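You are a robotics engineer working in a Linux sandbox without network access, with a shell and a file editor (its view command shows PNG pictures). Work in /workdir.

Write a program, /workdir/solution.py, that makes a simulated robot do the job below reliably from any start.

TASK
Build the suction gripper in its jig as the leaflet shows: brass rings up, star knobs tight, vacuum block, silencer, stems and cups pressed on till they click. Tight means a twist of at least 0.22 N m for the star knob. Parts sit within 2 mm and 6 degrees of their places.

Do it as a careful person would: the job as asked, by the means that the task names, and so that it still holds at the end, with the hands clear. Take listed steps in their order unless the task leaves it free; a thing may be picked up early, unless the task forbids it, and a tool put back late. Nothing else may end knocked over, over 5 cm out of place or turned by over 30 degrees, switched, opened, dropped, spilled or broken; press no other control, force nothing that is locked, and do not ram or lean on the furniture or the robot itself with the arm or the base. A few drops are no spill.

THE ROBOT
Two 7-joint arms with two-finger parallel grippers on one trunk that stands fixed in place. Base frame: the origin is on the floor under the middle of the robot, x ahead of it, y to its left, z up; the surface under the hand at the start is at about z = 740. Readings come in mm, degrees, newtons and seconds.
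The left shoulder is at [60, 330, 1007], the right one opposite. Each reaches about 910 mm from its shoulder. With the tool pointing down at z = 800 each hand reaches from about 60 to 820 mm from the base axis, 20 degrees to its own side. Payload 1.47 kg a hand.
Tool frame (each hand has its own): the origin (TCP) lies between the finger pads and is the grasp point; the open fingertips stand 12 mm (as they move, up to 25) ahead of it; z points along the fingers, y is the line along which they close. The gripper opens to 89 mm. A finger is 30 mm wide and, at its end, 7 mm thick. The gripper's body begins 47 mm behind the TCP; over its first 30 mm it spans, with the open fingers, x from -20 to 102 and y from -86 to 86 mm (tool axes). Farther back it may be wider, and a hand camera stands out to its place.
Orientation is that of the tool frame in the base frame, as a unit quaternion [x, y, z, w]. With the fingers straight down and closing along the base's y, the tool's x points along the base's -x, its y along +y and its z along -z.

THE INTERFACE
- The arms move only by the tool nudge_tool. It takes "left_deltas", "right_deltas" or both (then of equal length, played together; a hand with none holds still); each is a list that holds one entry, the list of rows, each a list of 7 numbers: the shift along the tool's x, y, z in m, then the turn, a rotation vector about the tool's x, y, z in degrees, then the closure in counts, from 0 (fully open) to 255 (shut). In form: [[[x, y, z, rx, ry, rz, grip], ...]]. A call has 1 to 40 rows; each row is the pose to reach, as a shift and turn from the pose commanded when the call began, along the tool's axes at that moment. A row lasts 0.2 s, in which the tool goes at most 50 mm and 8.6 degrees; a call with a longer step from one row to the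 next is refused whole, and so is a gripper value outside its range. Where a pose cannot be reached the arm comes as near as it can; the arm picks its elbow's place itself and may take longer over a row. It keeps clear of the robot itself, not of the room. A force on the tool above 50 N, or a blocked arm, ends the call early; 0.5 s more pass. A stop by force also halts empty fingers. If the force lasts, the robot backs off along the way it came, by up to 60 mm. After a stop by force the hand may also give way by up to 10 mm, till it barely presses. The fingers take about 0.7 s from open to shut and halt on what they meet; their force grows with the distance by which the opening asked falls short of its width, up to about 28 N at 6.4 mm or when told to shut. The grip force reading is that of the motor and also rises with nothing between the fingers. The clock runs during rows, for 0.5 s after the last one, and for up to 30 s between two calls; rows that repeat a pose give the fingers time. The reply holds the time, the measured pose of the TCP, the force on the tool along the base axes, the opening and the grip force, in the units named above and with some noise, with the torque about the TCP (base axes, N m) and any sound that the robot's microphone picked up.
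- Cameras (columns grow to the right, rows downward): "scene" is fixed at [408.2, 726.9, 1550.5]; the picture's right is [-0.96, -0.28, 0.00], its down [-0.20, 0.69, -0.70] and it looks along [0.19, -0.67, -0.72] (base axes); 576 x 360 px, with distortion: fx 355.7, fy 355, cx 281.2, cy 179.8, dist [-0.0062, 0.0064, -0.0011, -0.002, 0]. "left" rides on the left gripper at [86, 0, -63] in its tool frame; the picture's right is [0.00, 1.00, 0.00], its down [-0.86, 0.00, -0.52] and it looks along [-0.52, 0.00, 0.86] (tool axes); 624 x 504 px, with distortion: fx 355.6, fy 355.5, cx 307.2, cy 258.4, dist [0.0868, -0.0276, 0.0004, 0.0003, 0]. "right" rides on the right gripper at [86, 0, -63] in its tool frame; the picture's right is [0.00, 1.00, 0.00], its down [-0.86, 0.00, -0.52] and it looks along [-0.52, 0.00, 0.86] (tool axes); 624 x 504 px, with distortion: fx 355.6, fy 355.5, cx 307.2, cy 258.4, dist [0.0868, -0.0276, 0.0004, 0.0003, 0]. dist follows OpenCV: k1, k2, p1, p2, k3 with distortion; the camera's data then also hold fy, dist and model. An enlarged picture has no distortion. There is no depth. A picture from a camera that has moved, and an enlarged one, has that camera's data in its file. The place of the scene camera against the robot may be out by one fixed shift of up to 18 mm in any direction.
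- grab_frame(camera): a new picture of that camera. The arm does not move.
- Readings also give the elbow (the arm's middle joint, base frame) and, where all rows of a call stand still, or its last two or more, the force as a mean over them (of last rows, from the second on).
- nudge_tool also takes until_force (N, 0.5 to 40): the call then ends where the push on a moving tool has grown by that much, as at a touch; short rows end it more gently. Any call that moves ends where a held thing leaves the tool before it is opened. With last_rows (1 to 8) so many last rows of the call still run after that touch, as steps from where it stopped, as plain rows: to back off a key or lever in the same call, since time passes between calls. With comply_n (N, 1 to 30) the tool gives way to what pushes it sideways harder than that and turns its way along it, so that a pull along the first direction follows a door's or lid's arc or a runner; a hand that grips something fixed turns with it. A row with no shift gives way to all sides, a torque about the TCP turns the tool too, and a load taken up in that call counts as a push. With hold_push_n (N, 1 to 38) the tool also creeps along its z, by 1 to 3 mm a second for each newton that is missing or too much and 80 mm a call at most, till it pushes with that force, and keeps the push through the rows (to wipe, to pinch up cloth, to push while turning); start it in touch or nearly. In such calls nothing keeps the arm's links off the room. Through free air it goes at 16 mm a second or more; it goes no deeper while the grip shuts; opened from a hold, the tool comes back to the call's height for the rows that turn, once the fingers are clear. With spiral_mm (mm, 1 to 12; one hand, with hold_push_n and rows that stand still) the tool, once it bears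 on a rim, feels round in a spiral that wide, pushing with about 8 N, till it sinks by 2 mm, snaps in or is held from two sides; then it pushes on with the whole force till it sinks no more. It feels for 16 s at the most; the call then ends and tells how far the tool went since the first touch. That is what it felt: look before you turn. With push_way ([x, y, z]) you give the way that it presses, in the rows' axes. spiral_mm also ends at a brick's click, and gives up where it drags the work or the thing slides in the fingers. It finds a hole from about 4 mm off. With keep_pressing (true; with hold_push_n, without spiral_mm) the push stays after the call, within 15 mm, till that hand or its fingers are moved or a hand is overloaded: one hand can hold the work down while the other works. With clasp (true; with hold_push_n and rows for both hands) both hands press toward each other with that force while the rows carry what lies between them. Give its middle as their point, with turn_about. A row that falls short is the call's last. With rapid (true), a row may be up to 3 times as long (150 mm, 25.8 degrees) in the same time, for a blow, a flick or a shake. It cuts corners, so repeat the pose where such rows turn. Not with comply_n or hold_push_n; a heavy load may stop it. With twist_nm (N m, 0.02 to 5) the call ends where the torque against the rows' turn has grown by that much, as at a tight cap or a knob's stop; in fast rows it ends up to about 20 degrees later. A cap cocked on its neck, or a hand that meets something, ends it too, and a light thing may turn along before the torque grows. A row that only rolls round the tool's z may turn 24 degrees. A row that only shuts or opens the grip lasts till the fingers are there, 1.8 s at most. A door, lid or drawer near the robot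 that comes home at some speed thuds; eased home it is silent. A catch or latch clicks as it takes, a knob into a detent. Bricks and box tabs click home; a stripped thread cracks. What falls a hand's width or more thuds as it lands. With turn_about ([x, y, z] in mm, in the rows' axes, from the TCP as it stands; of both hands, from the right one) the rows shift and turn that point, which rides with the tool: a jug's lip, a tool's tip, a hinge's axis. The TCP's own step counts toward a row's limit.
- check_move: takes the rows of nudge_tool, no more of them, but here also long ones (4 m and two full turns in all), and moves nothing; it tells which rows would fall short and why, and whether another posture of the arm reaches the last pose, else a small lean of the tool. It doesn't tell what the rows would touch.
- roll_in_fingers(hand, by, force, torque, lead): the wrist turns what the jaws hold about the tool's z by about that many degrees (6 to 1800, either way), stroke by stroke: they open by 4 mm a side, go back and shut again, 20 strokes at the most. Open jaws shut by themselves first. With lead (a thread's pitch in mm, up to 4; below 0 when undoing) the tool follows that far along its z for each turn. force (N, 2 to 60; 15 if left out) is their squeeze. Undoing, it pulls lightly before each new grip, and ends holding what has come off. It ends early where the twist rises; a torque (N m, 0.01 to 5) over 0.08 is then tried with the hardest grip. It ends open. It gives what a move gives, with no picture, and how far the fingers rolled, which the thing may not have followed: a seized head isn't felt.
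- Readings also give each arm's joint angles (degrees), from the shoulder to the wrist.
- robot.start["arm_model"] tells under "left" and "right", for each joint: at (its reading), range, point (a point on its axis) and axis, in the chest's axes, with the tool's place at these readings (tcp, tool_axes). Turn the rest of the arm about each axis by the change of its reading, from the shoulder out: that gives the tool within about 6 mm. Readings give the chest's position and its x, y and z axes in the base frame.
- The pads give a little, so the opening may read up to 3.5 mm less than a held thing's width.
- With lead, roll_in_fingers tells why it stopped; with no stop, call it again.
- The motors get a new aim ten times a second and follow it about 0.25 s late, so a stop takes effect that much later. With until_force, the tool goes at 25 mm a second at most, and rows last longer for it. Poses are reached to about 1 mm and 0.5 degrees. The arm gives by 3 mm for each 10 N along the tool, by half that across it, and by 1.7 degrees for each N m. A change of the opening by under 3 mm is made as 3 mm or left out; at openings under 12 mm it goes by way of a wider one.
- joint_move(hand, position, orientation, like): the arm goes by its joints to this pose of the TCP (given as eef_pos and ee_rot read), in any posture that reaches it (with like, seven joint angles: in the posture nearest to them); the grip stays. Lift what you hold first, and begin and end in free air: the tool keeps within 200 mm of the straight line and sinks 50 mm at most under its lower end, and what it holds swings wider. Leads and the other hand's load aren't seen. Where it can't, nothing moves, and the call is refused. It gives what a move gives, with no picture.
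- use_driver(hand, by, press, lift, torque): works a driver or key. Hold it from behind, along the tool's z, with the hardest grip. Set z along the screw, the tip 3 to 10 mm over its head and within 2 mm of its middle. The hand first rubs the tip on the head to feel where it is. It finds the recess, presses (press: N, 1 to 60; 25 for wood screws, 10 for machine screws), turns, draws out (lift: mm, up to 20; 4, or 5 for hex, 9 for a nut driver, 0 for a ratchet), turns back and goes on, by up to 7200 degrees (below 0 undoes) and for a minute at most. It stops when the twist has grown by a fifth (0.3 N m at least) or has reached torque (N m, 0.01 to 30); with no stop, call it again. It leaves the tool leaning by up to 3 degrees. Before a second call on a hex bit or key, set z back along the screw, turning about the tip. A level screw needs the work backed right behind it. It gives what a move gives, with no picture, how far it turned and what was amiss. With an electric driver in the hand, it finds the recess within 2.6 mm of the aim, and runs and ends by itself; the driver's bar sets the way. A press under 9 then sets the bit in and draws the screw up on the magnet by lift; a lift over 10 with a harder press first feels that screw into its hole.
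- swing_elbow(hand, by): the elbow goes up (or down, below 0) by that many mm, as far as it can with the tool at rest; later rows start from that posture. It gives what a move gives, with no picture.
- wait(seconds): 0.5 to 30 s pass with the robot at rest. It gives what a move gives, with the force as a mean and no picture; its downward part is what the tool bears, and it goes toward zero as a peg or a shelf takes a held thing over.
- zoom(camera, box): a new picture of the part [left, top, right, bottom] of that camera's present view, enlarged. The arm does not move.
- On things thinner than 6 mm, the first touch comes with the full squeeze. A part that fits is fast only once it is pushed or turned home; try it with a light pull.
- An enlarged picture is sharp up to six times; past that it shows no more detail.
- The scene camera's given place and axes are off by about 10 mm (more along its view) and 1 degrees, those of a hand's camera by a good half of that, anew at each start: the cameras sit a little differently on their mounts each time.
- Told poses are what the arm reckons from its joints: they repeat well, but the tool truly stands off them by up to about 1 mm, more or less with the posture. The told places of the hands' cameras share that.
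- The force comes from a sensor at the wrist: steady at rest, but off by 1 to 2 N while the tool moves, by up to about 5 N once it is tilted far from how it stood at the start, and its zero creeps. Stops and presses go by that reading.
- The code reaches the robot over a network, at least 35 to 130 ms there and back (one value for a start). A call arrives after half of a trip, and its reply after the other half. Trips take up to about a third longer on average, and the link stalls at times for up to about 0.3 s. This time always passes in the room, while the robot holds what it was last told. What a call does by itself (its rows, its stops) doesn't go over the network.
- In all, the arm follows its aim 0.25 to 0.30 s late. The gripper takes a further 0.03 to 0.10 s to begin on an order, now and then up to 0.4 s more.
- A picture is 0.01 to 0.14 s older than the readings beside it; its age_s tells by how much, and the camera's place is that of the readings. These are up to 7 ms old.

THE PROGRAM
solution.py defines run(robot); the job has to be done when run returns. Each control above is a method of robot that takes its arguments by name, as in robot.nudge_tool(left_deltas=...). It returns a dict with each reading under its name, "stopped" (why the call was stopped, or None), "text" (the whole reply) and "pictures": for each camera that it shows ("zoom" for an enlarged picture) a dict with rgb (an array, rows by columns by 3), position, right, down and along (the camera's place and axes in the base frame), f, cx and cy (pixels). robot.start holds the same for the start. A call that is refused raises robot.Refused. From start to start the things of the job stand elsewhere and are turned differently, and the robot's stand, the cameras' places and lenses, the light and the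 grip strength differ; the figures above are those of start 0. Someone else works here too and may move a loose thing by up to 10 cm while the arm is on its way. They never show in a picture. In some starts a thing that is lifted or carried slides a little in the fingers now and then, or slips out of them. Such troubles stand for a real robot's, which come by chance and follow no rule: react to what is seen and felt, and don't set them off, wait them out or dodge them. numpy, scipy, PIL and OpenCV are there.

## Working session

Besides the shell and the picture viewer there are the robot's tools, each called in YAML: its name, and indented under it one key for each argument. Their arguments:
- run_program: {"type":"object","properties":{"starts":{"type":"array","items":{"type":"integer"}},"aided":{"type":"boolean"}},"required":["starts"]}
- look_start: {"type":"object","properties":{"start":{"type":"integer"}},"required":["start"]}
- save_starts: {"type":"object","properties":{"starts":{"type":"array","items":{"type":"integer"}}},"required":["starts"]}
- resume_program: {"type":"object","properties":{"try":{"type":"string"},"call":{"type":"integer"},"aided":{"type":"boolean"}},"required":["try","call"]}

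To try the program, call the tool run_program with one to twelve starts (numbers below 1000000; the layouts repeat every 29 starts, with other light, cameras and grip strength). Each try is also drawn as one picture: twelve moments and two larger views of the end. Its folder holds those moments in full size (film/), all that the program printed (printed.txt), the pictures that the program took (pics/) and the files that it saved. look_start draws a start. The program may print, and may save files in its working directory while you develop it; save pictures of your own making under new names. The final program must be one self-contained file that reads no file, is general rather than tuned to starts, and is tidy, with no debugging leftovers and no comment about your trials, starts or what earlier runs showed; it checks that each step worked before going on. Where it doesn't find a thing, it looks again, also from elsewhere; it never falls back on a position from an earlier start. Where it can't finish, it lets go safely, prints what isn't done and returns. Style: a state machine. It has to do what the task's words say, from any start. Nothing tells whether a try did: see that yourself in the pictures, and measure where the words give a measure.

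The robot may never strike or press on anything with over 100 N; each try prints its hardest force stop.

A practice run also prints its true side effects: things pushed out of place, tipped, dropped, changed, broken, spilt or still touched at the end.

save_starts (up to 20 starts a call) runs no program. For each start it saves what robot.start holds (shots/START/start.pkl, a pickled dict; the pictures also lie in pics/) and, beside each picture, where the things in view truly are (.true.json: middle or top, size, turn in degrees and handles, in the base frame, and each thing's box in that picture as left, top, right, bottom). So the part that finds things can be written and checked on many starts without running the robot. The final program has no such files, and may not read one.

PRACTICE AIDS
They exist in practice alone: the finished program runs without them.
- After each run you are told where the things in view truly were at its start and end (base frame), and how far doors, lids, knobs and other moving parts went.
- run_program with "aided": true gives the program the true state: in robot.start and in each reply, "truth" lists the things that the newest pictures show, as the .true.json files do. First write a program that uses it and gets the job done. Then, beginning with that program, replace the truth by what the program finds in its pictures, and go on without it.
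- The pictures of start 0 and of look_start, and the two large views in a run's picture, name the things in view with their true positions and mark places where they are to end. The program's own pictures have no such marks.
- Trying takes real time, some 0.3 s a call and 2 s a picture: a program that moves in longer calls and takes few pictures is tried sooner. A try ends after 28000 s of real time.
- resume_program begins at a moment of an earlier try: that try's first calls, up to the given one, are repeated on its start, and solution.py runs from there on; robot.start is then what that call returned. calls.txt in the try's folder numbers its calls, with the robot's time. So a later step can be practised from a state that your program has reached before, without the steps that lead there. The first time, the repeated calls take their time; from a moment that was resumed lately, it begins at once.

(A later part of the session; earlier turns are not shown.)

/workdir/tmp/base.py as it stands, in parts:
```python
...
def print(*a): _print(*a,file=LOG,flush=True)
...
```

```bash
cd /workdir; cmp solution.py old/final_065.py && echo same; ls runs | tail -8; for s in 90 91 92 93 94 95; do echo == $s; awk '{printf "%s", substr($4,1,1)}' runs/065_start$s/calls.txt | fold -w 220; echo; cat runs/065_start$s/printed.txt | tail -5; done
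```

```text
same
064_start88
064_start89
065_start90
065_start91
065_start92
065_start93
065_start94
065_start95
== 90
jjjjjjjjjgjjgjjgjjgjjgzzjgzzjgzzjjjjjjgjjgjjgjjgjjjjgzzjgzzjgzzjjjjngznnnnjngznnnnjjngzjjngznnnnjjjngznnnnjngzjjjjjjjngznnnnjjngznnnnjngzjjjngznnnnjngznnnnjjjjjjjngznnrnrnrnnnnnnnnnnnnnnnnnnnnnnnnnnnnngzjjjjjngznnnnjjngz
nnnnjjjngznnrnrnrnnnnnnnnnnnnnnnnnnnnnnnnngzjjjjjngznnnnjjjjjngznnnnjjngznnnnnnnnnnnnnnnngzjjjngznnnnjjnnjjjjgzzjjjjngznnnnjjjjjnnnnjjngznnnnjjjjjjngznnnnjjjjjjngznnnnnnnnnnnnnnnngzjjjngznnnnjnnjjjjgzzzzzjjjjjngznnnnjjjj
jjjjngznnnnjjjjjngznnnnnnnnnnnnnngzjjjngznnnnjjjjngznnnnjjjjngznnnnnnnnnnnnnnnnnnnngzjjjngznnnnjjjjjngznnnnjjjjjngznnnnnnnnnnnnnnnnnngzjjngznnnnjjjjjjngznnnnjjjjjngznnnnnnnnnnnnnngzjjjjngznnnnjjngznnnnjjngznnnnnnnnnnnnnn
nnnnngzjjngznnnnjjjngznnnnjjjngznnnnnnnnnnnnnnnnnnnnnnnngzjjjngznnnnjngznnnngznnnnnnnjngznnnnnnnnnnnnnnnnnnnngzjjjjngznnnnjjjngznnnngznnnnnnnjjngznnnnnnnnnnnnnnngzjjgzjj
The suction gripper is built.
== 91
jjjjjjjjjgjjgjjgjjgjjgzzjjgzzjjgzzjjjjjgjjgjjgjjgjjjjgzzjgzzjjgzzjjjjjngznnnnjnnjgzzzjjgzzjjgzjgzzjjgzzjgzjjjgzjjgzjgzjjgzzjjjjjjjgzjjgzjjgzjjjjjjgzjgzjgzjjjjjgzjjjjjjjngznnnnnjjgzzjjjgzzjjjgzjgzzzjgzzjjjjgzjjjjjgzjjjjjg
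zzjjjjjgzjjgzjjjgzjgzjjgzjjjjjjgzjgzjgzjjjjjgzjjjjjjngznnnnjjjngznnnnjngzjngznnnnjjjjngznnnnjjjngzjjjngznnnnjjjngznnnnjngzjjjjjjngznnnnjngznnnnjjngznnrnrnrnnnnnnnnnnnnnnnnnnnnnnnnnnngzjjgzzjjjgzjjjgzjgzjgzjjjgzjjjgzzjjjj
jngznnnnjngznnnnjjngznnrnrnrnnnnnnnnnnnnnnnnnnnnnnnnngzjjjjjngznnnnjjjjjngznnnnnnnnjjngznnnnnnnnnnnnnnngzjjjngznnnnjjjjjjjngzngznnnnjjjjjjngznnnnnnnnnnnnnngzjjjngznnnnjjjngzngznnnnjjjjjngznnnnnnnnnnnnnnngzjjjjjjngznnnnjj
jjjjngznnnnjjjjjngznnnnnnnnnnnnnnngzjjjjjngzjjjngznnnnjjjngznnnnjjjjjngznnnnnnnnnnnnngzjjjngznnnnjjjjjjnnnnjngznnnnjjjjjngznnnnjjjjjngznnnnnnnnnnnnnnngzjngznnnnjngznnnnjngznnnnnnnnnnnnnnngzjjjjjngznnnnjjngznnnnjngznnnnnn
nnnnnnnnnnnnnnngzjjjjjjngznnnnjjngznnnnnnnnjngznnnnnnnnnnnnnngzjjjngznnnnjjjjjjjngznnnngznnnnjjjngznnnnnnnnnnnnnnnnnnngzjjgzjj
The suction gripper is built.
== 92
jjjjjgjjgjjgjjgjjgzzjgzzjgzzjjjjjjgjjgjjgjjgjjjjgzzjgzzjjgzzjjngznnnnjjngznnnnjjngzjjjjjjngznnnnjjnnnnjjjjjjjngznnnnjjjjjjngznnnnjjjngzjjngznnnnjnnjngzjjjgzzjjjngznnnnjjjjjjjjngznnnnnjjjjjjjngzngznnnnnnnnnjjjjjjngzjngznn
nnjjjngznnnnjngznnrnrnrnnnnnnnnnnnnnnnnnnnnnnnngzjjngznnnnjjngznnnnjjngznnrnrnrnnnnnnnnnnnnnnnnnnnnnnnnnnnnnnnnnnnnnnnnnnngzjjjjjjjngznnnnjjjngznnnnjngznnnnnnnnnnnnnnnnnnnnnnnngzjjjngznnnnjjjjjjjngznnnnjjjjjngznnnnnnnnnn
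nnnnnnngzjjngznnnnjjjjjjjngznnnnjjjjjngznnnnnnnnnnnnnnnngzjjjjjngznnnnjjjjjngznnnnjjjjjngznnnnnnnnnnnnnnnnngzjjjjjjngznnnnjjjjjngznnnnjjjjjngznnnnnnnnnnnnnnnngzjjjngznnnnjjjjjngznnnnjjjjjngznnnnnnnnnnnnnnnngzjjjjjjngznnn
njngznnnnjjjjjjngznnnnnnnnnnnnnnnnnnnnnngzjjjjjjjngznnnnjjngznnnnjjngznnnnnnnnnnnnnnnngzjjjjjjngznnnnjngznnnnjjjngznnnnnnnnnnnnnnngzjngznnnnjjngznnnnjjngznnnnnnnnnnnnnnnnnnnnngzjjgzjj
The suction gripper is built.
== 93
jjjjjgjjgjjgjjgjjgzzjgzzjjgzzjjjjjgjjgjjgjjgjjjjgzzjgzzjjgzzjjjngznnnnjjngznnnngznnnnjjjngzjjjjjjngznnnnjjjjnnnnjjjngznnnnjnnnnjjjjjngznnnnjjjjjjnnnnjjjngznnnnjjjngznnnnjjjjjjngzjjjjjngznnnnjngznnnnjngzjjjjjjngznnnnjngzn
nnnjjngznnrnrnrnnnnnnnnnnnnnnnnnnnnnnnnngzjjjjjjngznnnnjngznnnnjjjngznnrnrnrnnnnnnnnnnnnnnnnnnnnnnnnnngzjjjjjjjngznnnnjjngznnnnjjngznnnnnnnnnnnnnnnngzjjjngznnnnjjjjjngznnnngznnnnjjjjjjngznnnnnnnnnnnnnnnnnngzjjngznnnnjjjj
jngznnnnjjjjjngznnnnnnnnnnnnnnnnnnnngzjjjjjjngznnnnjjjjjngznnnnjjjjjngznnnnnnnnnnnnnngzjjjjjngznnnnjjjjngznnnnjjjjngznnnnnnnnnnnnnnngzjjngznnnnjjjjjngznnnnjjjjjngznnnnnnnnnnnngzjngznnnnjjjngznnnnngznnnnnnnnnnnnnnnnnnngzj
jjjjjjngznnnnjjjngznnnnjngznnnnnnnnnnnnnnnnnnnngzjjjjjngznnnnjngznnnnjjngznnnnnnnnnnnnnnnnnngzjjjngznnnnjjjngznnnnjngznnnnnnnnnnnnnnnnngzjjgzjj
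The suction gripper is built.
== 94
jjjjgjjgjjgjjgjjgzzjgzzjjgzzjjjjjjgjjgjjgjjgjjjjgzzjgzzjjgzzjngznnnnjjjngznnnnjjjngzjjjjjjjjngznnnnjjnnnnjjjjjjjngznnnnjjjngznnnnjngzjjngznnnnjjngznnnnjngzjngznnnnjjngznnnnjngznnrnrnrnnnnnnnnnnnnnnnnnnnnnnnnngzjjngznnnnj
ngznnnnjjngznnrnrnrnnnnnnnnnnnnnnnnnnnnnnngzjjjjjjngznnnnjjjngzngznnnnjngznnnnnnnnnnnnnnnnnnngzjjjngznnnnjjjjjjjngznnnnjjjjjjngznnnnnnnnnnnnnnngzjjjngznnnnjjjjngznnnnjjjjjjngznnnnnnnnnnnnnngzjjngznnnnjjjjjngznnnnjjjjjjng
znnnnnnnnnnnnnngzjjjjjngznnnnjjjjjngznnnnjjjjjngznnnnnnnnnnnnnnngzjjngznnnnnnjjgzzjjngznnnnjjjjjngznnnnjjjjjngznnnnnnnnnnnnnnnngzjjngznnnnjjngznnnnjngznnnnnnnnnnnnnnnnnnnnnngzjjjjjjngznnnnjjngznnnnjngznnnnnnnnnnnnnnnnnnn
nngzjjjjjngznnnnjngznnnnjngznnnnnnnnnnnnnnnngzjjjngznnnnjngznnnnjngznnnnnnnnnnnnnnnnnngzjjgzjj
The suction gripper is built.
== 95
jjjjjgjjgjjgjjgjjgzzjgzzjgzzjjjjjgjjgjjgjjgjjjjgzzjgzzjjgzzjjngznnnnjjjngznnnnjngzjjjjjjngznnnnjnnnnjjjngznnnnjjngznnnnjngzjjjjjjjngznnnnjjjjjjngznnnnjjjngzjjjjjjngznnnnjngznnnnjjngznnrnrnrnnnnnnnnnnnnnnnnnnnnnnngzjjjjjj
jjngznnnnjngznnnnjjjngznnrnrnrnnnnnnnnnnnnnnnnnnnnnngzjjjjjngznnnnnjjgzzjjngznnnnjjngznnnnjjngznnnnnnnnnnnnnnnnngzjjngznnnnjjjjjjngznnnnjjjjjjngznnnnnnnnnnnnnngzjjngznnnnjjjjjngznnnnjjjjjngznnnnnnnnnnnnnnnnnngzjjngznnnnj
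jjjjngznnnnnnnnjjjjjjngznnnnnnnnnnnnnnnnnnnnngzjjjjjngznnnnjjjjjngznnnnjjjjjngznnnnnnnnnnnnnnnngzjjjjngznnnnjjjjngznnnnjjjjjngznnnnnnnnnnnnngzjjjjngznnnnjngznnnnjjjngznnnnnnnnnnnnnnnnnnnngzjjjjjjjjjngznnnnjjngznnnngznnnn
jjngznnnnnnnnnnnnnnnnnnngzjjjjjjngznnnnjngznnnnjngznnnnnnnnnnnnnnnnnnngzjjngznnnnjjngznnnnjngznnnnnnnnnnnnnnnnnnnnngzjjgzjj
The suction gripper is built.
```

run_program:
  starts: [96,97,98,99,100,101]

```text
start 96: the program ran to its end; ended at 1301 s after 779 calls; force stops 0; side effects: none; picture: runs/066_start96/film.png
truly, at the start (base frame, mm): main beam middle [367.0, 202.0, 769.0], turned -79.0 degrees; cross arm middle [662.0, 49.0, 746.0], turned 163.0 degrees; cross arm middle [473.0, 331.0, 746.0], turned -176.0 degrees; cup stem middle [329.0, -311.0, 749.0], turned 58.0 degrees; suction cup middle [336.0, -102.0, 751.0], turned -78.0 degrees; cup stem middle [592.0, 56.0, 749.0], turned -172.0 degrees; suction cup middle [410.0, -133.0, 751.0], turned 5.0 degrees; star knob middle [683.0, 331.0, 751.0], turned 17.0 degrees; cup stem middle [369.0, -380.0, 749.0], turned -141.0 degrees; suction cup middle [409.0, -65.0, 751.0], turned 55.0 degrees; cup stem middle [530.0, -394.0, 749.0], turned -89.0 degrees; suction cup middle [711.0, -322.0, 751.0], turned -106.0 degrees; star knob middle [598.0, 286.0, 751.0], turned -23.0 degrees; vacuum block middle [392.0, -213.0, 752.0], turned 87.0 degrees; silencer middle [539.0, -243.0, 748.0], turned 140.0 degrees; gripper leaflet middle [829.0, -22.0, 873.0], turned -88.0 degrees
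truly, at the end (base frame, mm): main beam middle [520.0, 0.0, 783.0], turned -91.0 degrees; cross arm middle [519.0, -85.0, 796.0], turned -90.0 degrees; cross arm middle [521.0, 85.0, 796.0], turned -91.0 degrees; cup stem middle [449.0, -84.0, 815.0], turned -136.0 degrees; suction cup middle [449.0, -84.0, 842.0], turned -78.0 degrees; cup stem middle [591.0, 85.0, 815.0], turned 87.0 degrees; suction cup middle [591.0, 85.0, 842.0], turned -41.0 degrees; star knob middle [521.0, 85.0, 813.0], turned 14.0 degrees; cup stem middle [451.0, 86.0, 815.0], turned 135.0 degrees; suction cup middle [589.0, -85.0, 842.0], turned 55.0 degrees; cup stem middle [589.0, -85.0, 815.0], turned -78.0 degrees; suction cup middle [451.0, 86.0, 842.0], turned -93.0 degrees; star knob middle [519.0, -85.0, 813.0], turned -45.0 degrees; vacuum block middle [520.0, 0.0, 802.0], turned 89.0 degrees; silencer middle [520.0, 0.0, 823.0], turned 175.0 degrees
The suction gripper is built.

start 97: the program ran to its end; ended at 1353 s after 768 calls; force stops 0; side effects: none; picture: runs/066_start97/film.png
truly, at the start (base frame, mm): main beam middle [373.0, 218.0, 769.0], turned 75.0 degrees; cross arm middle [689.0, 58.0, 746.0], turned 163.0 degrees; cross arm middle [627.0, 227.0, 746.0], turned -86.0 degrees; cup stem middle [401.0, -113.0, 749.0], turned -152.0 degrees; suction cup middle [511.0, 121.0, 751.0], turned 162.0 degrees; cup stem middle [529.0, -483.0, 749.0], turned 73.0 degrees; suction cup middle [633.0, -222.0, 751.0], turned -130.0 degrees; star knob middle [662.0, 308.0, 751.0], turned 166.0 degrees; cup stem middle [418.0, -255.0, 749.0], turned 87.0 degrees; suction cup middle [517.0, -240.0, 751.0], turned -66.0 degrees; cup stem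 middle [418.0, -177.0, 749.0], turned -167.0 degrees; suction cup middle [490.0, -338.0, 751.0], turned -96.0 degrees; star knob middle [553.0, 370.0, 751.0], turned 104.0 degrees; vacuum block middle [368.0, -25.0, 752.0], turned -173.0 degrees; silencer middle [664.0, -409.0, 748.0], turned 15.0 degrees
truly, at the end (base frame, mm): main beam middle [520.0, -50.0, 783.0], turned 90.0 degrees; cross arm middle [519.0, -135.0, 796.0], turned -90.0 degrees; cross arm middle [521.0, 35.0, 796.0], turned -90.0 degrees; cup stem middle [589.0, -135.0, 815.0], turned -90.0 degrees; suction cup middle [591.0, 35.0, 842.0], turned 161.0 degrees; cup stem middle [449.0, -135.0, 815.0], turned 119.0 degrees; suction cup middle [589.0, -135.0, 842.0], turned -129.0 degrees; star knob middle [519.0, -135.0, 813.0], turned 179.0 degrees; cup stem middle [591.0, 35.0, 815.0], turned 64.0 degrees; suction cup middle [449.0, -135.0, 842.0], turned -66.0 degrees; cup stem middle [451.0, 35.0, 815.0], turned -147.0 degrees; suction cup middle [451.0, 35.0, 842.0], turned -96.0 degrees; star knob middle [521.0, 35.0, 813.0], turned 76.0 degrees; vacuum block middle [520.0, -50.0, 802.0], turned -90.0 degrees; silencer middle [520.0, -50.0, 823.0], turned 180.0 degrees
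The suction gripper is built.

start 98: the program ran to its end; ended at 1398 s after 789 calls; force stops 0; side effects: none; picture: runs/066_start98/film.png
truly, at the start (base frame, mm): main beam middle [474.0, 215.0, 769.0], turned 14.0 degrees; cross arm middle [649.0, 233.0, 746.0], turned 175.0 degrees; cross arm middle [494.0, 465.0, 746.0], turned 88.0 degrees; cup stem middle [429.0, -386.0, 749.0], turned -153.0 degrees; suction cup middle [523.0, -432.0, 751.0], turned 80.0 degrees; cup stem middle [638.0, -61.0, 749.0], turned -100.0 degrees; suction cup middle [532.0, -494.0, 751.0], turned -14.0 degrees; star knob middle [559.0, 342.0, 751.0], turned -75.0 degrees; cup stem middle [507.0, -203.0, 749.0], turned -134.0 degrees; suction cup middle [420.0, -245.0, 751.0], turned -135.0 degrees; cup stem middle [443.0, -98.0, 749.0], turned 157.0 degrees; suction cup middle [487.0, -321.0, 751.0], turned 135.0 degrees; star knob middle [290.0, 70.0, 751.0], turned 51.0 degrees; vacuum block middle [388.0, 23.0, 752.0], turned 171.0 degrees; silencer middle [663.0, -390.0, 748.0], turned 42.0 degrees; gripper leaflet middle [808.0, 19.0, 873.0], turned -84.0 degrees
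truly, at the end (base frame, mm): main beam middle [520.0, -50.0, 783.0], turned -90.0 degrees; cross arm middle [521.0, 35.0, 796.0], turned 90.0 degrees; cross arm middle [519.0, -135.0, 796.0], turned 90.0 degrees; cup stem middle [451.0, 35.0, 815.0], turned 147.0 degrees; suction cup middle [449.0, -135.0, 842.0], turned 79.0 degrees; cup stem middle [449.0, -135.0, 815.0], turned 131.0 degrees; suction cup middle [451.0, 35.0, 842.0], turned -14.0 degrees; star knob middle [520.0, -135.0, 813.0], turned -58.0 degrees; cup stem middle [589.0, -135.0, 815.0], turned -90.0 degrees; suction cup middle [589.0, -135.0, 842.0], turned -135.0 degrees; cup stem middle [591.0, 35.0, 815.0], turned -94.0 degrees; suction cup middle [591.0, 35.0, 842.0], turned 135.0 degrees; star knob middle [521.0, 35.0, 813.0], turned 74.0 degrees; vacuum block middle [520.0, -50.0, 802.0], turned 90.0 degrees; silencer middle [520.0, -50.0, 823.0], turned 177.0 degrees
The suction gripper is built.

start 99: the program ran to its end; ended at 1336 s after 770 calls; force stops 0; side effects: none; picture: runs/066_start99/film.png
truly, at the start (base frame, mm): main beam middle [517.0, 359.0, 769.0], turned -173.0 degrees; cross arm middle [513.0, 279.0, 746.0], turned 99.0 degrees; cross arm middle [807.0, 351.0, 746.0], turned 159.0 degrees; cup stem middle [545.0, -78.0, 749.0], turned 142.0 degrees; suction cup middle [486.0, -14.0, 751.0], turned 42.0 degrees; cup stem middle [538.0, -213.0, 749.0], turned 133.0 degrees; suction cup middle [504.0, 59.0, 751.0], turned 72.0 degrees; star knob middle [692.0, 379.0, 751.0], turned -111.0 degrees; cup stem middle [612.0, -276.0, 749.0], turned -107.0 degrees; suction cup middle [614.0, -105.0, 751.0], turned 49.0 degrees;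 cup stem middle [515.0, -351.0, 749.0], turned -124.0 degrees; suction cup middle [406.0, 84.0, 751.0], turned -128.0 degrees; star knob middle [530.0, 439.0, 751.0], turned -101.0 degrees; vacuum block middle [485.0, 134.0, 752.0], turned 136.0 degrees; silencer middle [420.0, -112.0, 748.0], turned 65.0 degrees
truly, at the end (base frame, mm): main beam middle [620.0, 100.0, 783.0], turned -90.0 degrees; cross arm middle [620.0, 15.0, 796.0], turned 90.0 degrees; cross arm middle [620.0, 185.0, 796.0], turned 90.0 degrees; cup stem middle [690.0, 185.0, 815.0], turned 79.0 degrees; suction cup middle [550.0, 15.0, 842.0], turned 42.0 degrees; cup stem middle [690.0, 15.0, 815.0], turned -101.0 degrees; suction cup middle [690.0, 185.0, 842.0], turned 75.0 degrees; star knob middle [620.0, 15.0, 813.0], turned -162.0 degrees; cup stem middle [550.0, 15.0, 815.0], turned 123.0 degrees; suction cup middle [690.0, 15.0, 842.0], turned 65.0 degrees; cup stem middle [550.0, 185.0, 815.0], turned -178.0 degrees; suction cup middle [550.0, 185.0, 842.0], turned -127.0 degrees; star knob middle [620.0, 185.0, 813.0], turned -75.0 degrees; vacuum block middle [620.0, 100.0, 802.0], turned -90.0 degrees; silencer middle [620.0, 100.0, 823.0], turned -179.0 degrees
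The suction gripper is built.

start 100: the program ran to its end; ended at 1336 s after 740 calls; force stops 0; side effects: none; picture: runs/066_start100/film.png
truly, at the start (base frame, mm): main beam middle [427.0, 250.0, 769.0], turned -73.0 degrees; cross arm middle [656.0, 411.0, 746.0], turned -160.0 degrees; cross arm middle [675.0, 287.0, 746.0], turned -96.0 degrees; cup stem middle [699.0, 3.0, 749.0], turned -175.0 degrees; suction cup middle [461.0, 49.0, 751.0], turned 175.0 degrees; cup stem middle [587.0, -181.0, 749.0], turned 134.0 degrees; suction cup middle [526.0, -246.0, 751.0], turned -77.0 degrees; star knob middle [719.0, 143.0, 751.0], turned -78.0 degrees; cup stem middle [413.0, -148.0, 749.0], turned -133.0 degrees; suction cup middle [407.0, -13.0, 751.0], turned 137.0 degrees; cup stem middle [702.0, -127.0, 749.0], turned 111.0 degrees; suction cup middle [709.0, -405.0, 751.0], turned -37.0 degrees; star knob middle [573.0, 493.0, 751.0], turned 114.0 degrees; vacuum block middle [500.0, -352.0, 752.0], turned 100.0 degrees; silencer middle [369.0, -413.0, 748.0], turned 92.0 degrees
truly, at the end (base frame, mm): main beam middle [570.0, 0.0, 783.0], turned -90.0 degrees; cross arm middle [571.0, 85.0, 796.0], turned 90.0 degrees; cross arm middle [570.0, -85.0, 796.0], turned 90.0 degrees; cup stem middle [641.0, 85.0, 815.0], turned 83.0 degrees; suction cup middle [641.0, 85.0, 842.0], turned 176.0 degrees; cup stem middle [501.0, 85.0, 815.0], turned 117.0 degrees; suction cup middle [640.0, -85.0, 842.0], turned -75.0 degrees; star knob middle [570.0, -85.0, 813.0], turned -105.0 degrees; cup stem middle [640.0, -85.0, 815.0], turned -116.0 degrees; suction cup middle [500.0, -85.0, 842.0], turned 137.0 degrees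; cup stem middle [500.0, -85.0, 815.0], turned 180.0 degrees; suction cup middle [501.0, 85.0, 842.0], turned -39.0 degrees; star knob middle [570.0, 85.0, 813.0], turned 85.0 degrees; vacuum block middle [570.0, 0.0, 802.0], turned 90.0 degrees; silencer middle [570.0, 0.0, 823.0], turned 166.0 degrees
The suction gripper is built.

start 101: the program ran to its end; ended at 1284 s after 750 calls; force stops 0; side effects: none; picture: runs/066_start101/film.png
truly, at the start (base frame, mm): main beam middle [364.0, 346.0, 769.0], turned -111.0 degrees; cross arm middle [334.0, 33.0, 746.0], turned -161.0 degrees; cross arm middle [669.0, 277.0, 746.0], turned 15.0 degrees; cup stem middle [354.0, -372.0, 749.0], turned -160.0 degrees; suction cup middle [420.0, 59.0, 751.0], turned -9.0 degrees; cup stem middle [691.0, -176.0, 749.0], turned -74.0 degrees; suction cup middle [700.0, -111.0, 751.0], turned 135.0 degrees; star knob middle [522.0, 277.0, 751.0], turned 169.0 degrees; cup stem middle [646.0, -42.0, 749.0], turned 150.0 degrees; suction cup middle [628.0, -176.0, 751.0], turned -73.0 degrees; cup stem middle [633.0, -405.0, 749.0], turned -50.0 degrees; suction cup middle [435.0, -347.0, 751.0], turned -175.0 degrees; star knob middle [679.0, 437.0, 751.0], turned 45.0 degrees; vacuum block middle [369.0, -124.0, 752.0], turned -113.0 degrees; silencer middle [645.0, -252.0, 748.0], turned -125.0 degrees
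truly, at the end (base frame, mm): main beam middle [520.0, 0.0, 783.0], turned 89.0 degrees; cross arm middle [519.0, -85.0, 796.0], turned -90.0 degrees; cross arm middle [521.0, 85.0, 796.0], turned -90.0 degrees; cup stem middle [451.0, 85.0, 815.0], turned 147.0 degrees; suction cup middle [591.0, 85.0, 842.0], turned -9.0 degrees; cup stem middle [449.0, -84.0, 815.0], turned 136.0 degrees; suction cup middle [451.0, 85.0, 842.0], turned 126.0 degrees; star knob middle [519.0, -85.0, 813.0], turned 135.0 degrees; cup stem middle [591.0, 85.0, 815.0], turned 62.0 degrees; suction cup middle [589.0, -85.0, 842.0], turned -73.0 degrees; cup stem middle [589.0, -85.0, 815.0], turned -89.0 degrees; suction cup middle [449.0, -84.0, 842.0], turned -176.0 degrees; star knob middle [521.0, 85.0, 813.0], turned 14.0 degrees; vacuum block middle [520.0, 0.0, 802.0], turned 89.0 degrees; silencer middle [520.0, 0.0, 823.0], turned 165.0 degrees
The suction gripper is built.
```

```bash
cd /workdir; for s in 96 97 98 99 100 101; do echo == $s; awk '{printf "%s", substr($4,1,1)}' runs/066_start$s/calls.txt | fold -w 220; echo; done; ls runs/066_start96 runs/065_start91; head -5 runs/065_start91/calls.txt; sed -n 60,80p runs/065_start91/calls.txt | cut -c1-260
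```

```text
== 96
jjjjjgjjgjjgjjgjjgzzjgzzjjgzzjjjjjjgjjgjjgjjgjjjjgzzjgzzjjgzzjjjgzzjjjjjngznnnnjjngznnnnjjjngzjjjngznnnnnnjjgzzjjngznnnnjjnnnnjjjjjngznnnnjjjjjngznnnnjjjngzjjjngznnnnjjjjjngznnnnjjjngzjjngznnnnjngznnnnjjngznnrnrnrnnnnnnn
nnnnnnnnnnnnnnnnngzjjjngznnnnjjngznnnnjjngznnrnrnrnnnnnnnnnnnnnnnnnnnnnnngzjjjjjngznnnnjjjngznnnngznnnnjngznnnnnnnnnnnnnnnnnngzjjjjngznnnnjjjjjngznnnnjjjjjjngznnnnnnnnnnnnnnnngzjngznnnnjjjjngznnnnjjjjjngznnnnnnnnnnnnnnnn
gzjjjjjjngznnnnjjjjjngznnnnjjjjjngznnnnnnnnnnnnngzjjjngznnnnjjjngznnnnjjjjjngznnnnnnnnnnnnnnnngzjjjjjjjngznnnnjjjjjjngznnnnjjjjjngznnnnnnnnnnnnnnnnnngzjjjngznnnnjjngznnnnjjjngznnnnnnnnnnnnnnngzjjjngznnnnjjjngznnnnngznnnn
nnnnnnnnnnnnnnnnngzjjngznnnnjngznnnnnnnnngznnnnnnnnnnnnnnnnnngzjjjjjngznnnnjjjngznnnnjjjngznnnnnnnnnnnnnnnnnnnngzjjgzjj
== 97
jjjjjgjjgjjgjjgjjgzzjgzzjjgzzjjjjjgjjgjjgjjgjjjjgzzjgzzjjgzzjjngznnnnjjngznnnngznnnnjjjngzjjngznnnnjjjjjngznnnnjjjngzjngznnnnjngznnnnjngzjjjngznnnnjjjjjngznnnnjjjngznnrnrnrnnnnnnnnnnnnnnnnnnnnnnnnngzjjjngznnnnjngznnnnjjj
ngznnrnrnrnnnnnnnnnnnnnnnnnnnnnngzjjjjjjngznnnnjjngznnnnjngznnnnnnnnnnnnnnnnnnnngzjjjjngznnnnjjjjjjjjngznnnnjjjjjjjngznnnnnnnnnnnnnnnnnnngzjjjjjjngznnnnjjjjjjngznnnnjjjjjngznnnnnnnnnnnnnnnnngzjjjjjjjngznnnnjjjjjjngznnnnj
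jjjjngznnnnnnnnnnnnngzjjjjjngznnnnjjjjjjjngznnnnjjjjjngznnnnnnnnnnnnnngzjjngznnnnjjjjnnnnjjjjjjjjjngznnnnjjjjngznnnnjjjjjngznnnnnnnnnnnnnnnnngzjjjjjngznnnnjngznnnnjngznnnnnnnnnnnnnnnnngzjjjjjjngznnnnjngznnnnjjngznnnnnnnn
nnnnnnnngzjjjjjjngznnnnjngznnnngznnnnjjjngznnnnnnnnnnnnnnnngzjjngznnnnjjngznnnnjjngznnnnnnnnnnnnnnnngzjjgzjj
== 98
jjjjjgjjgjjgjjgjjgzzjgzzjjgzzjjjjjgjjgjjgjjgjjjjgzzjgzzjjgzzjjngznnnnjjngznnnnjngzjjjjjjngznnnnjjnnnnjjjjjjngznnnnjjjngznnnnjngzjjjngznnnnjjjngznnnnjngzjjjngznnnnjjnnjjjjgzzzjgzzzzzzjgzjjgzzjjjjjngznnnnjjjjjngznnnnjjjngz
nnrnrnrnnnnnnnnnnnnnnnnnnnnnnngzjjjjjngznnnnjjjjngznnnnjjjjngznnrnrnrnnnnnnnnnnnnnnnnnnnnnnnnngzjjjjjjngznnnnjjjjjjngznnnnjjjngznnnnnnnnnnnnnnngzjjjjjjjngznnnnjjjjjngznnnngznnnnjjjngznnnnnnnnnnnnnngzjjjjngznnnnjjjjjjjjng
znnnnjjjjjngznnnnnnnnnnnnnngzjjjjjjngznnnnjjjjjjngznnnnjjjjjngznnnnnnnnnnnnngzjjjjjjngznnnnjjjjjngznnnnjjjjjngznnnnnnnnnnnnngzjjngznnnnjjjjjngznnnnjjjjjngznnnnnnnnnnnnnnnnngzjjjngznnnnjjngznnnnjngznnnnnnnnnnnnnnnnngzjngz
nnnnjjjngznnnnjngznnnnnnnnnnnnnnnnnnnnnngzjjngznnnnjngznnnnjngznnnnnnnnnnnnnnnnnngzjjngznnnnjjngznnnnjngznnnnnnnnnnnnnnnngzjjgzjj
== 99
jjjjjgjjgjjgjjgjjgzzjgzzjgzzjjjjjjgjjgjjgjjgjjjgzzjgzzjgzzjngznnnnjjjngznnnnjjngzjngznnnnjjjngznnnnjngzjjngznnnnjjjngznnnnjjngzjngznnnnjngznnnnjngznnrnrnrnnnnnnnnnnnnnnnnnnnnnngzjjjngznnnnjjjjjngznnnnjjjngznnrnrnrnnnnnnn
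nnnnnnnnnnnnnnnnngzjjjjjjngznnnnjjjjngznnnnjjjjjjjngznnnnnnnnnnnnnnngzjjjjjjjngznnnnjjjjngznnnngznnnnnnnjjjjjjjjngznnnnnnnnnnnnnnnnnnngzjjjjjngznnnnjjjjngznnnnjjjjjjngznnnnnnnnnnnnnnnnnnnnngzjjngznnnnjjjjjjjngznnnnjjjjjn
gznnnnnnnnnnnnnngzjjjjjjngznnnnjjjjjjjjngznnnnjjjjjngznnnnnnnnnnnnnngzjjjngznnnnjjjjjngznnnnjjjjjjjngznnnnnnnnnnnngzjjjngznnnnjngznnnnjjjngznnnnnnnnnnnnnnnnnnnnnnnngzjjjngznnnnnjjjjgzzjjjjngznnnnjjjngznnnnjjjjngznnnnnnnn
nnnnnnnnnnnnngzjjjjjjngznnnnjngznnnnjngznnnnnnnnnnnnnnnnngzjjjjjjngznnnnjngznnnnjngznnnnnnnnnnnnnnnnnngzjjgzjj
== 100
jjjjgjjgjjgjjgjjgzzjgzzjjgzzjjjjjjgjjgjjgjjgjjjjgzzjgzzjgzzjjjngznnnnjjngznnnnjjjngzjngznnnnjjjjngznnnnjjjngzjjngznnnnjjngznnnnjngzjjjngznnnnjngznnnnjjjngznnrnrnrnnnnnnnnnnnnnnnnnnnnnnnnnngzjjngznnnnjngznnnnjjngznnrnrnrn
nnnnnnnnnnnnnnnnnnnnnngzjjjjjngznnnnjjjngznnnnjngznnnnnnnnnnnnnnnnnnngzjjjngznnnnjjjjngznnnnjjjjjjngznnnnnnnnnnnnnnnnnnngzjjjngznnnnjjjjjngznnnnjjjjjjngznnnnnnnnnnnnnngzjjjjjjjngznnnnjjjjngznnnnjjjjjngznnnnnnnnnnnnngzjjj
jjjngznnnnjjjjjjngznnnnjjjjjjjngznnnnnnnnnnnngzjngznnnnjjjjnnnnjngznnnnjjjjngznnnnjjjjjngznnnnnnnnnnnnnngzjjngznnnnjjngznnnnjngznnnnnnnnnnnnnnnngzjjjjjjjjngznnnnjjngznnnnjjngznnnnnnnnnnnnnnnnnnngzjjjjjngznnnnjngznnnnnnnn
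jngznnnnnnnnnnnnnnnnnnngzjjjngznnnnjjjjngznnnnjjngznnnnnnnnnnnnnnnnnnnnngzjjgzjj
== 101
jjjjjgjjgjjgjjgjjgzzjgzzjjgzzjjjjjjgjjgjjgjjgjjjjgzzjgzzjjgzzjjjngznnnnjjjjngzngznnnngznnnnjngzjngznnnnjjngznnnnjngzjjngznnnnjjngznnnnjngzjjngznnnnjjngznnnnjjjngznnrnrnrnnnnnnnnnnnnnnnnnnnnnnnngzjjjngznnnnjnnjgzzjjjngznn
nnjjngznnnnjngznnrnrnrnnnnnnnnnnnnnnnnnnnnnngzjjjjjngznnnnjjjjngznnnnjjjngznnnnnnnnnnnnnnnnnnnngzjngznnnnjjjjjjngznnnnjjjjjjngznnnnnnnnnnnnnngzjjjngznnnnjjjjjjngznnnnjjjjjngznnnnnnnnnnnnnnnngzjjjjjjjngznnnnjjjjjjjngznnnn
jjjjjngznnnnnnnnnnnnngzjjjjjjjjngznnnnjjjjjngznnnnjjjjjngznnnnnnnnnnnnngzjjjngznnnnjjjjjjngzngznnnnjjjjjngznnnnnnnnnnnnnnnnngzjjjjngznnnnjngznnnnjjjngznnnnnnnnnnnnnnngzjjjjjjjngznnnnjjngznnnnjjngznnnnnnnnnnnnnnnnngzjjjjj
ngznnnnjngznnnnjngznnnnnnnnnnnnnnngzjjjjngznnnnjjngznnnngznnnnjjngznnnnnnnnnnnnnnngzjjgzjj
runs/065_start91:
calls.txt
film
film.png
pics
printed.txt
solution.py

runs/066_start96:
calls.txt
film
film.png
pics
printed.txt
solution.py
1 5.9 s joint_move
2 7.3 s joint_move
3 9.3 s joint_move
4 11.1 s joint_move
5 12.8 s joint_move
60 69.4 s zoom
61 70.7 s joint_move
62 72.0 s joint_move
63 72.0 s grab_frame
64 72.1 s zoom
65 72.2 s zoom
66 103.5 s joint_move
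67 104.9 s joint_move
68 107.3 s joint_move
69 109.6 s joint_move
70 111.8 s joint_move
71 114.0 s nudge_tool
72 114.0 s grab_frame
73 114.1 s zoom
74 115.3 s nudge_tool
75 118.2 s nudge_tool
76 119.4 s nudge_tool
77 121.0 s nudge_tool
78 122.3 s joint_move
79 123.5 s nudge_tool
80 125.1 s nudge_tool
```

View /workdir/runs/065_start91/film.png

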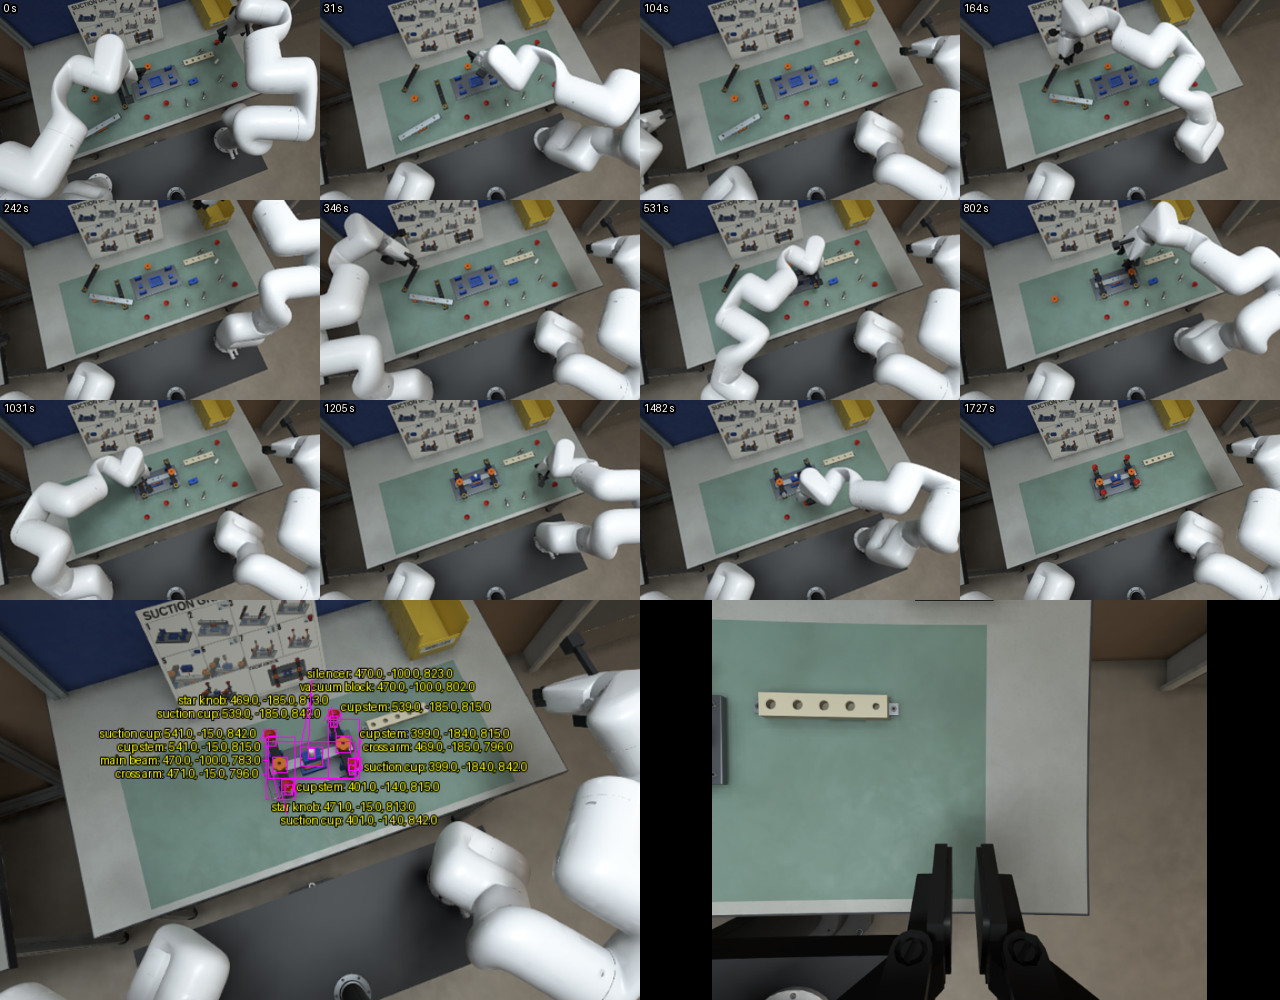

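View /workdir/runs/066_start101/film.png

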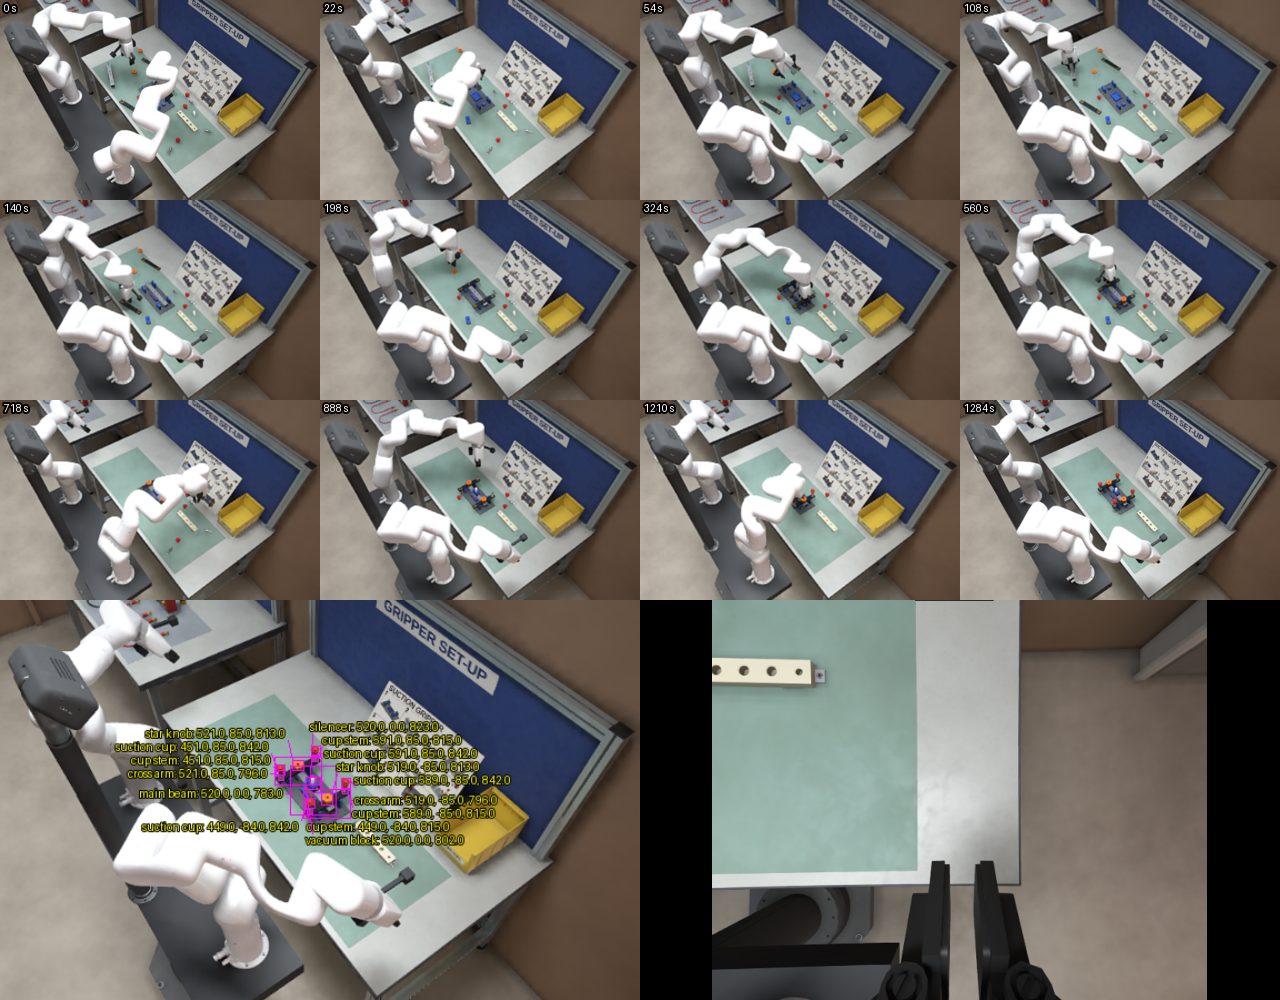

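```bash
cd /workdir; grep -n "Slip\|slipped\|Lost\|class .*Exception\|class .*Error\|raise " solution.py | cut -c1-170 | head -70; grep -n -i "tight" solution.py | cut -c1-170
```

```text
1156:class Setback(Exception):
1211:            raise Dropped('a part slipped out of the fingers')
1940:        raise Unreachable('no free way for the arm')
2030:                raise Setback('the arm was stopped on its way')
2032:                raise Unreachable('the arm found no way')
2041:            raise Unreachable('there is no place to look from')
2071:        raise Setback('the jig is not to be seen')
2091:                raise Setback('the camera could not be calibrated on the jig')
2184:            raise Setback('the fingers met something on their way to the part')
2187:            raise Setback('the fingers did not close on the part as they should')
2219:            raise Setback('the part does not sit in the fingers as it should')
2256:            raise Setback('a part has left its seat')
2279:        raise Setback('the part does not go into its seat')
2308:            raise Setback('there is no room over the part')
2353:            raise Setback('the fingers met something on their way to the knob')
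4:Each part is then taken, measured between the fingers, lowered into its seat by eye and by feel, screwed tight
1948:TIGHT, THREAD_PITCH, STROKE = 0.32, 1.25, 120
2337:        """Screw a knob tight, or press a part on till it clicks."""
2350:        """Run the knob down its thread, and then tighten it."""
2358:                                                 torque=TIGHT, lead=THREAD_PITCH))
2364:        return any(self.tighten(hand) for _ in range(4))
2367:    def tighten(hand):
2368:        """One slow stroke on the knob's flats, in steps; says whether the twist, read at rest, came to TIGHT."""
2373:        while gripped and turned < STROKE and hand.twist - unloaded < TIGHT:
2374:            step = 6 if hand.twist - unloaded < TIGHT / 4 else 2
2377:        tight = hand.twist - unloaded >= TIGHT
2379:        return tight
```

```bash
cd /workdir; python3 - <<'E'
import re,glob
for d in sorted(glob.glob('runs/06[56]_start*')):
    rows=[l.split() for l in open(d+'/calls.txt') if l[0].isdigit()]
    s=''.join(r[3][0] for r in rows)
    out=[]
    for m in re.finditer(r'(?<=j)nn(?=j)|gz(n{5,6})(?=j+gz)',s):
        out.append((m.group(0),rows[m.start()][0],rows[m.start()][1]))
    print(d,out)
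E
ls runs/066_start101/pics | head -20; ls runs/066_start101/pics | wc -l; ls runs/066_start101/film
```

```text
runs/065_start90 [('nn', '324', '731.7'), ('nn', '413', '867.9')]
runs/065_start91 [('nn', '79', '123.5'), ('gznnnnn', '170', '304.1')]
runs/065_start92 [('nn', '146', '229.1')]
runs/065_start93 []
runs/065_start94 [('gznnnnnn', '510', '972.9')]
runs/065_start95 [('gznnnnn', '281', '688.6')]
runs/066_start100 []
runs/066_start101 [('nn', '207', '423.9')]
runs/066_start96 [('gznnnnnn', '99', '147.4')]
runs/066_start97 []
runs/066_start98 [('nn', '165', '246.9')]
runs/066_start99 [('gznnnnn', '611', '1117.8')]
000_left.json
000_left.png
000_right.json
000_right.png
000_scene.json
000_scene.png
008_right.json
008_right.png
011_right.json
011_right.png
015_right.json
015_right.png
019_right.json
019_right.png
022_right.json
022_right.png
023_zoom.json
023_zoom.png
024_zoom.json
024_zoom.png
316
00_0s.png
01_22s.png
02_54s.png
03_108s.png
04_140s.png
05_198s.png
06_324s.png
07_560s.png
08_718s.png
09_888s.png
10_1210s.png
11_1284s.png
```

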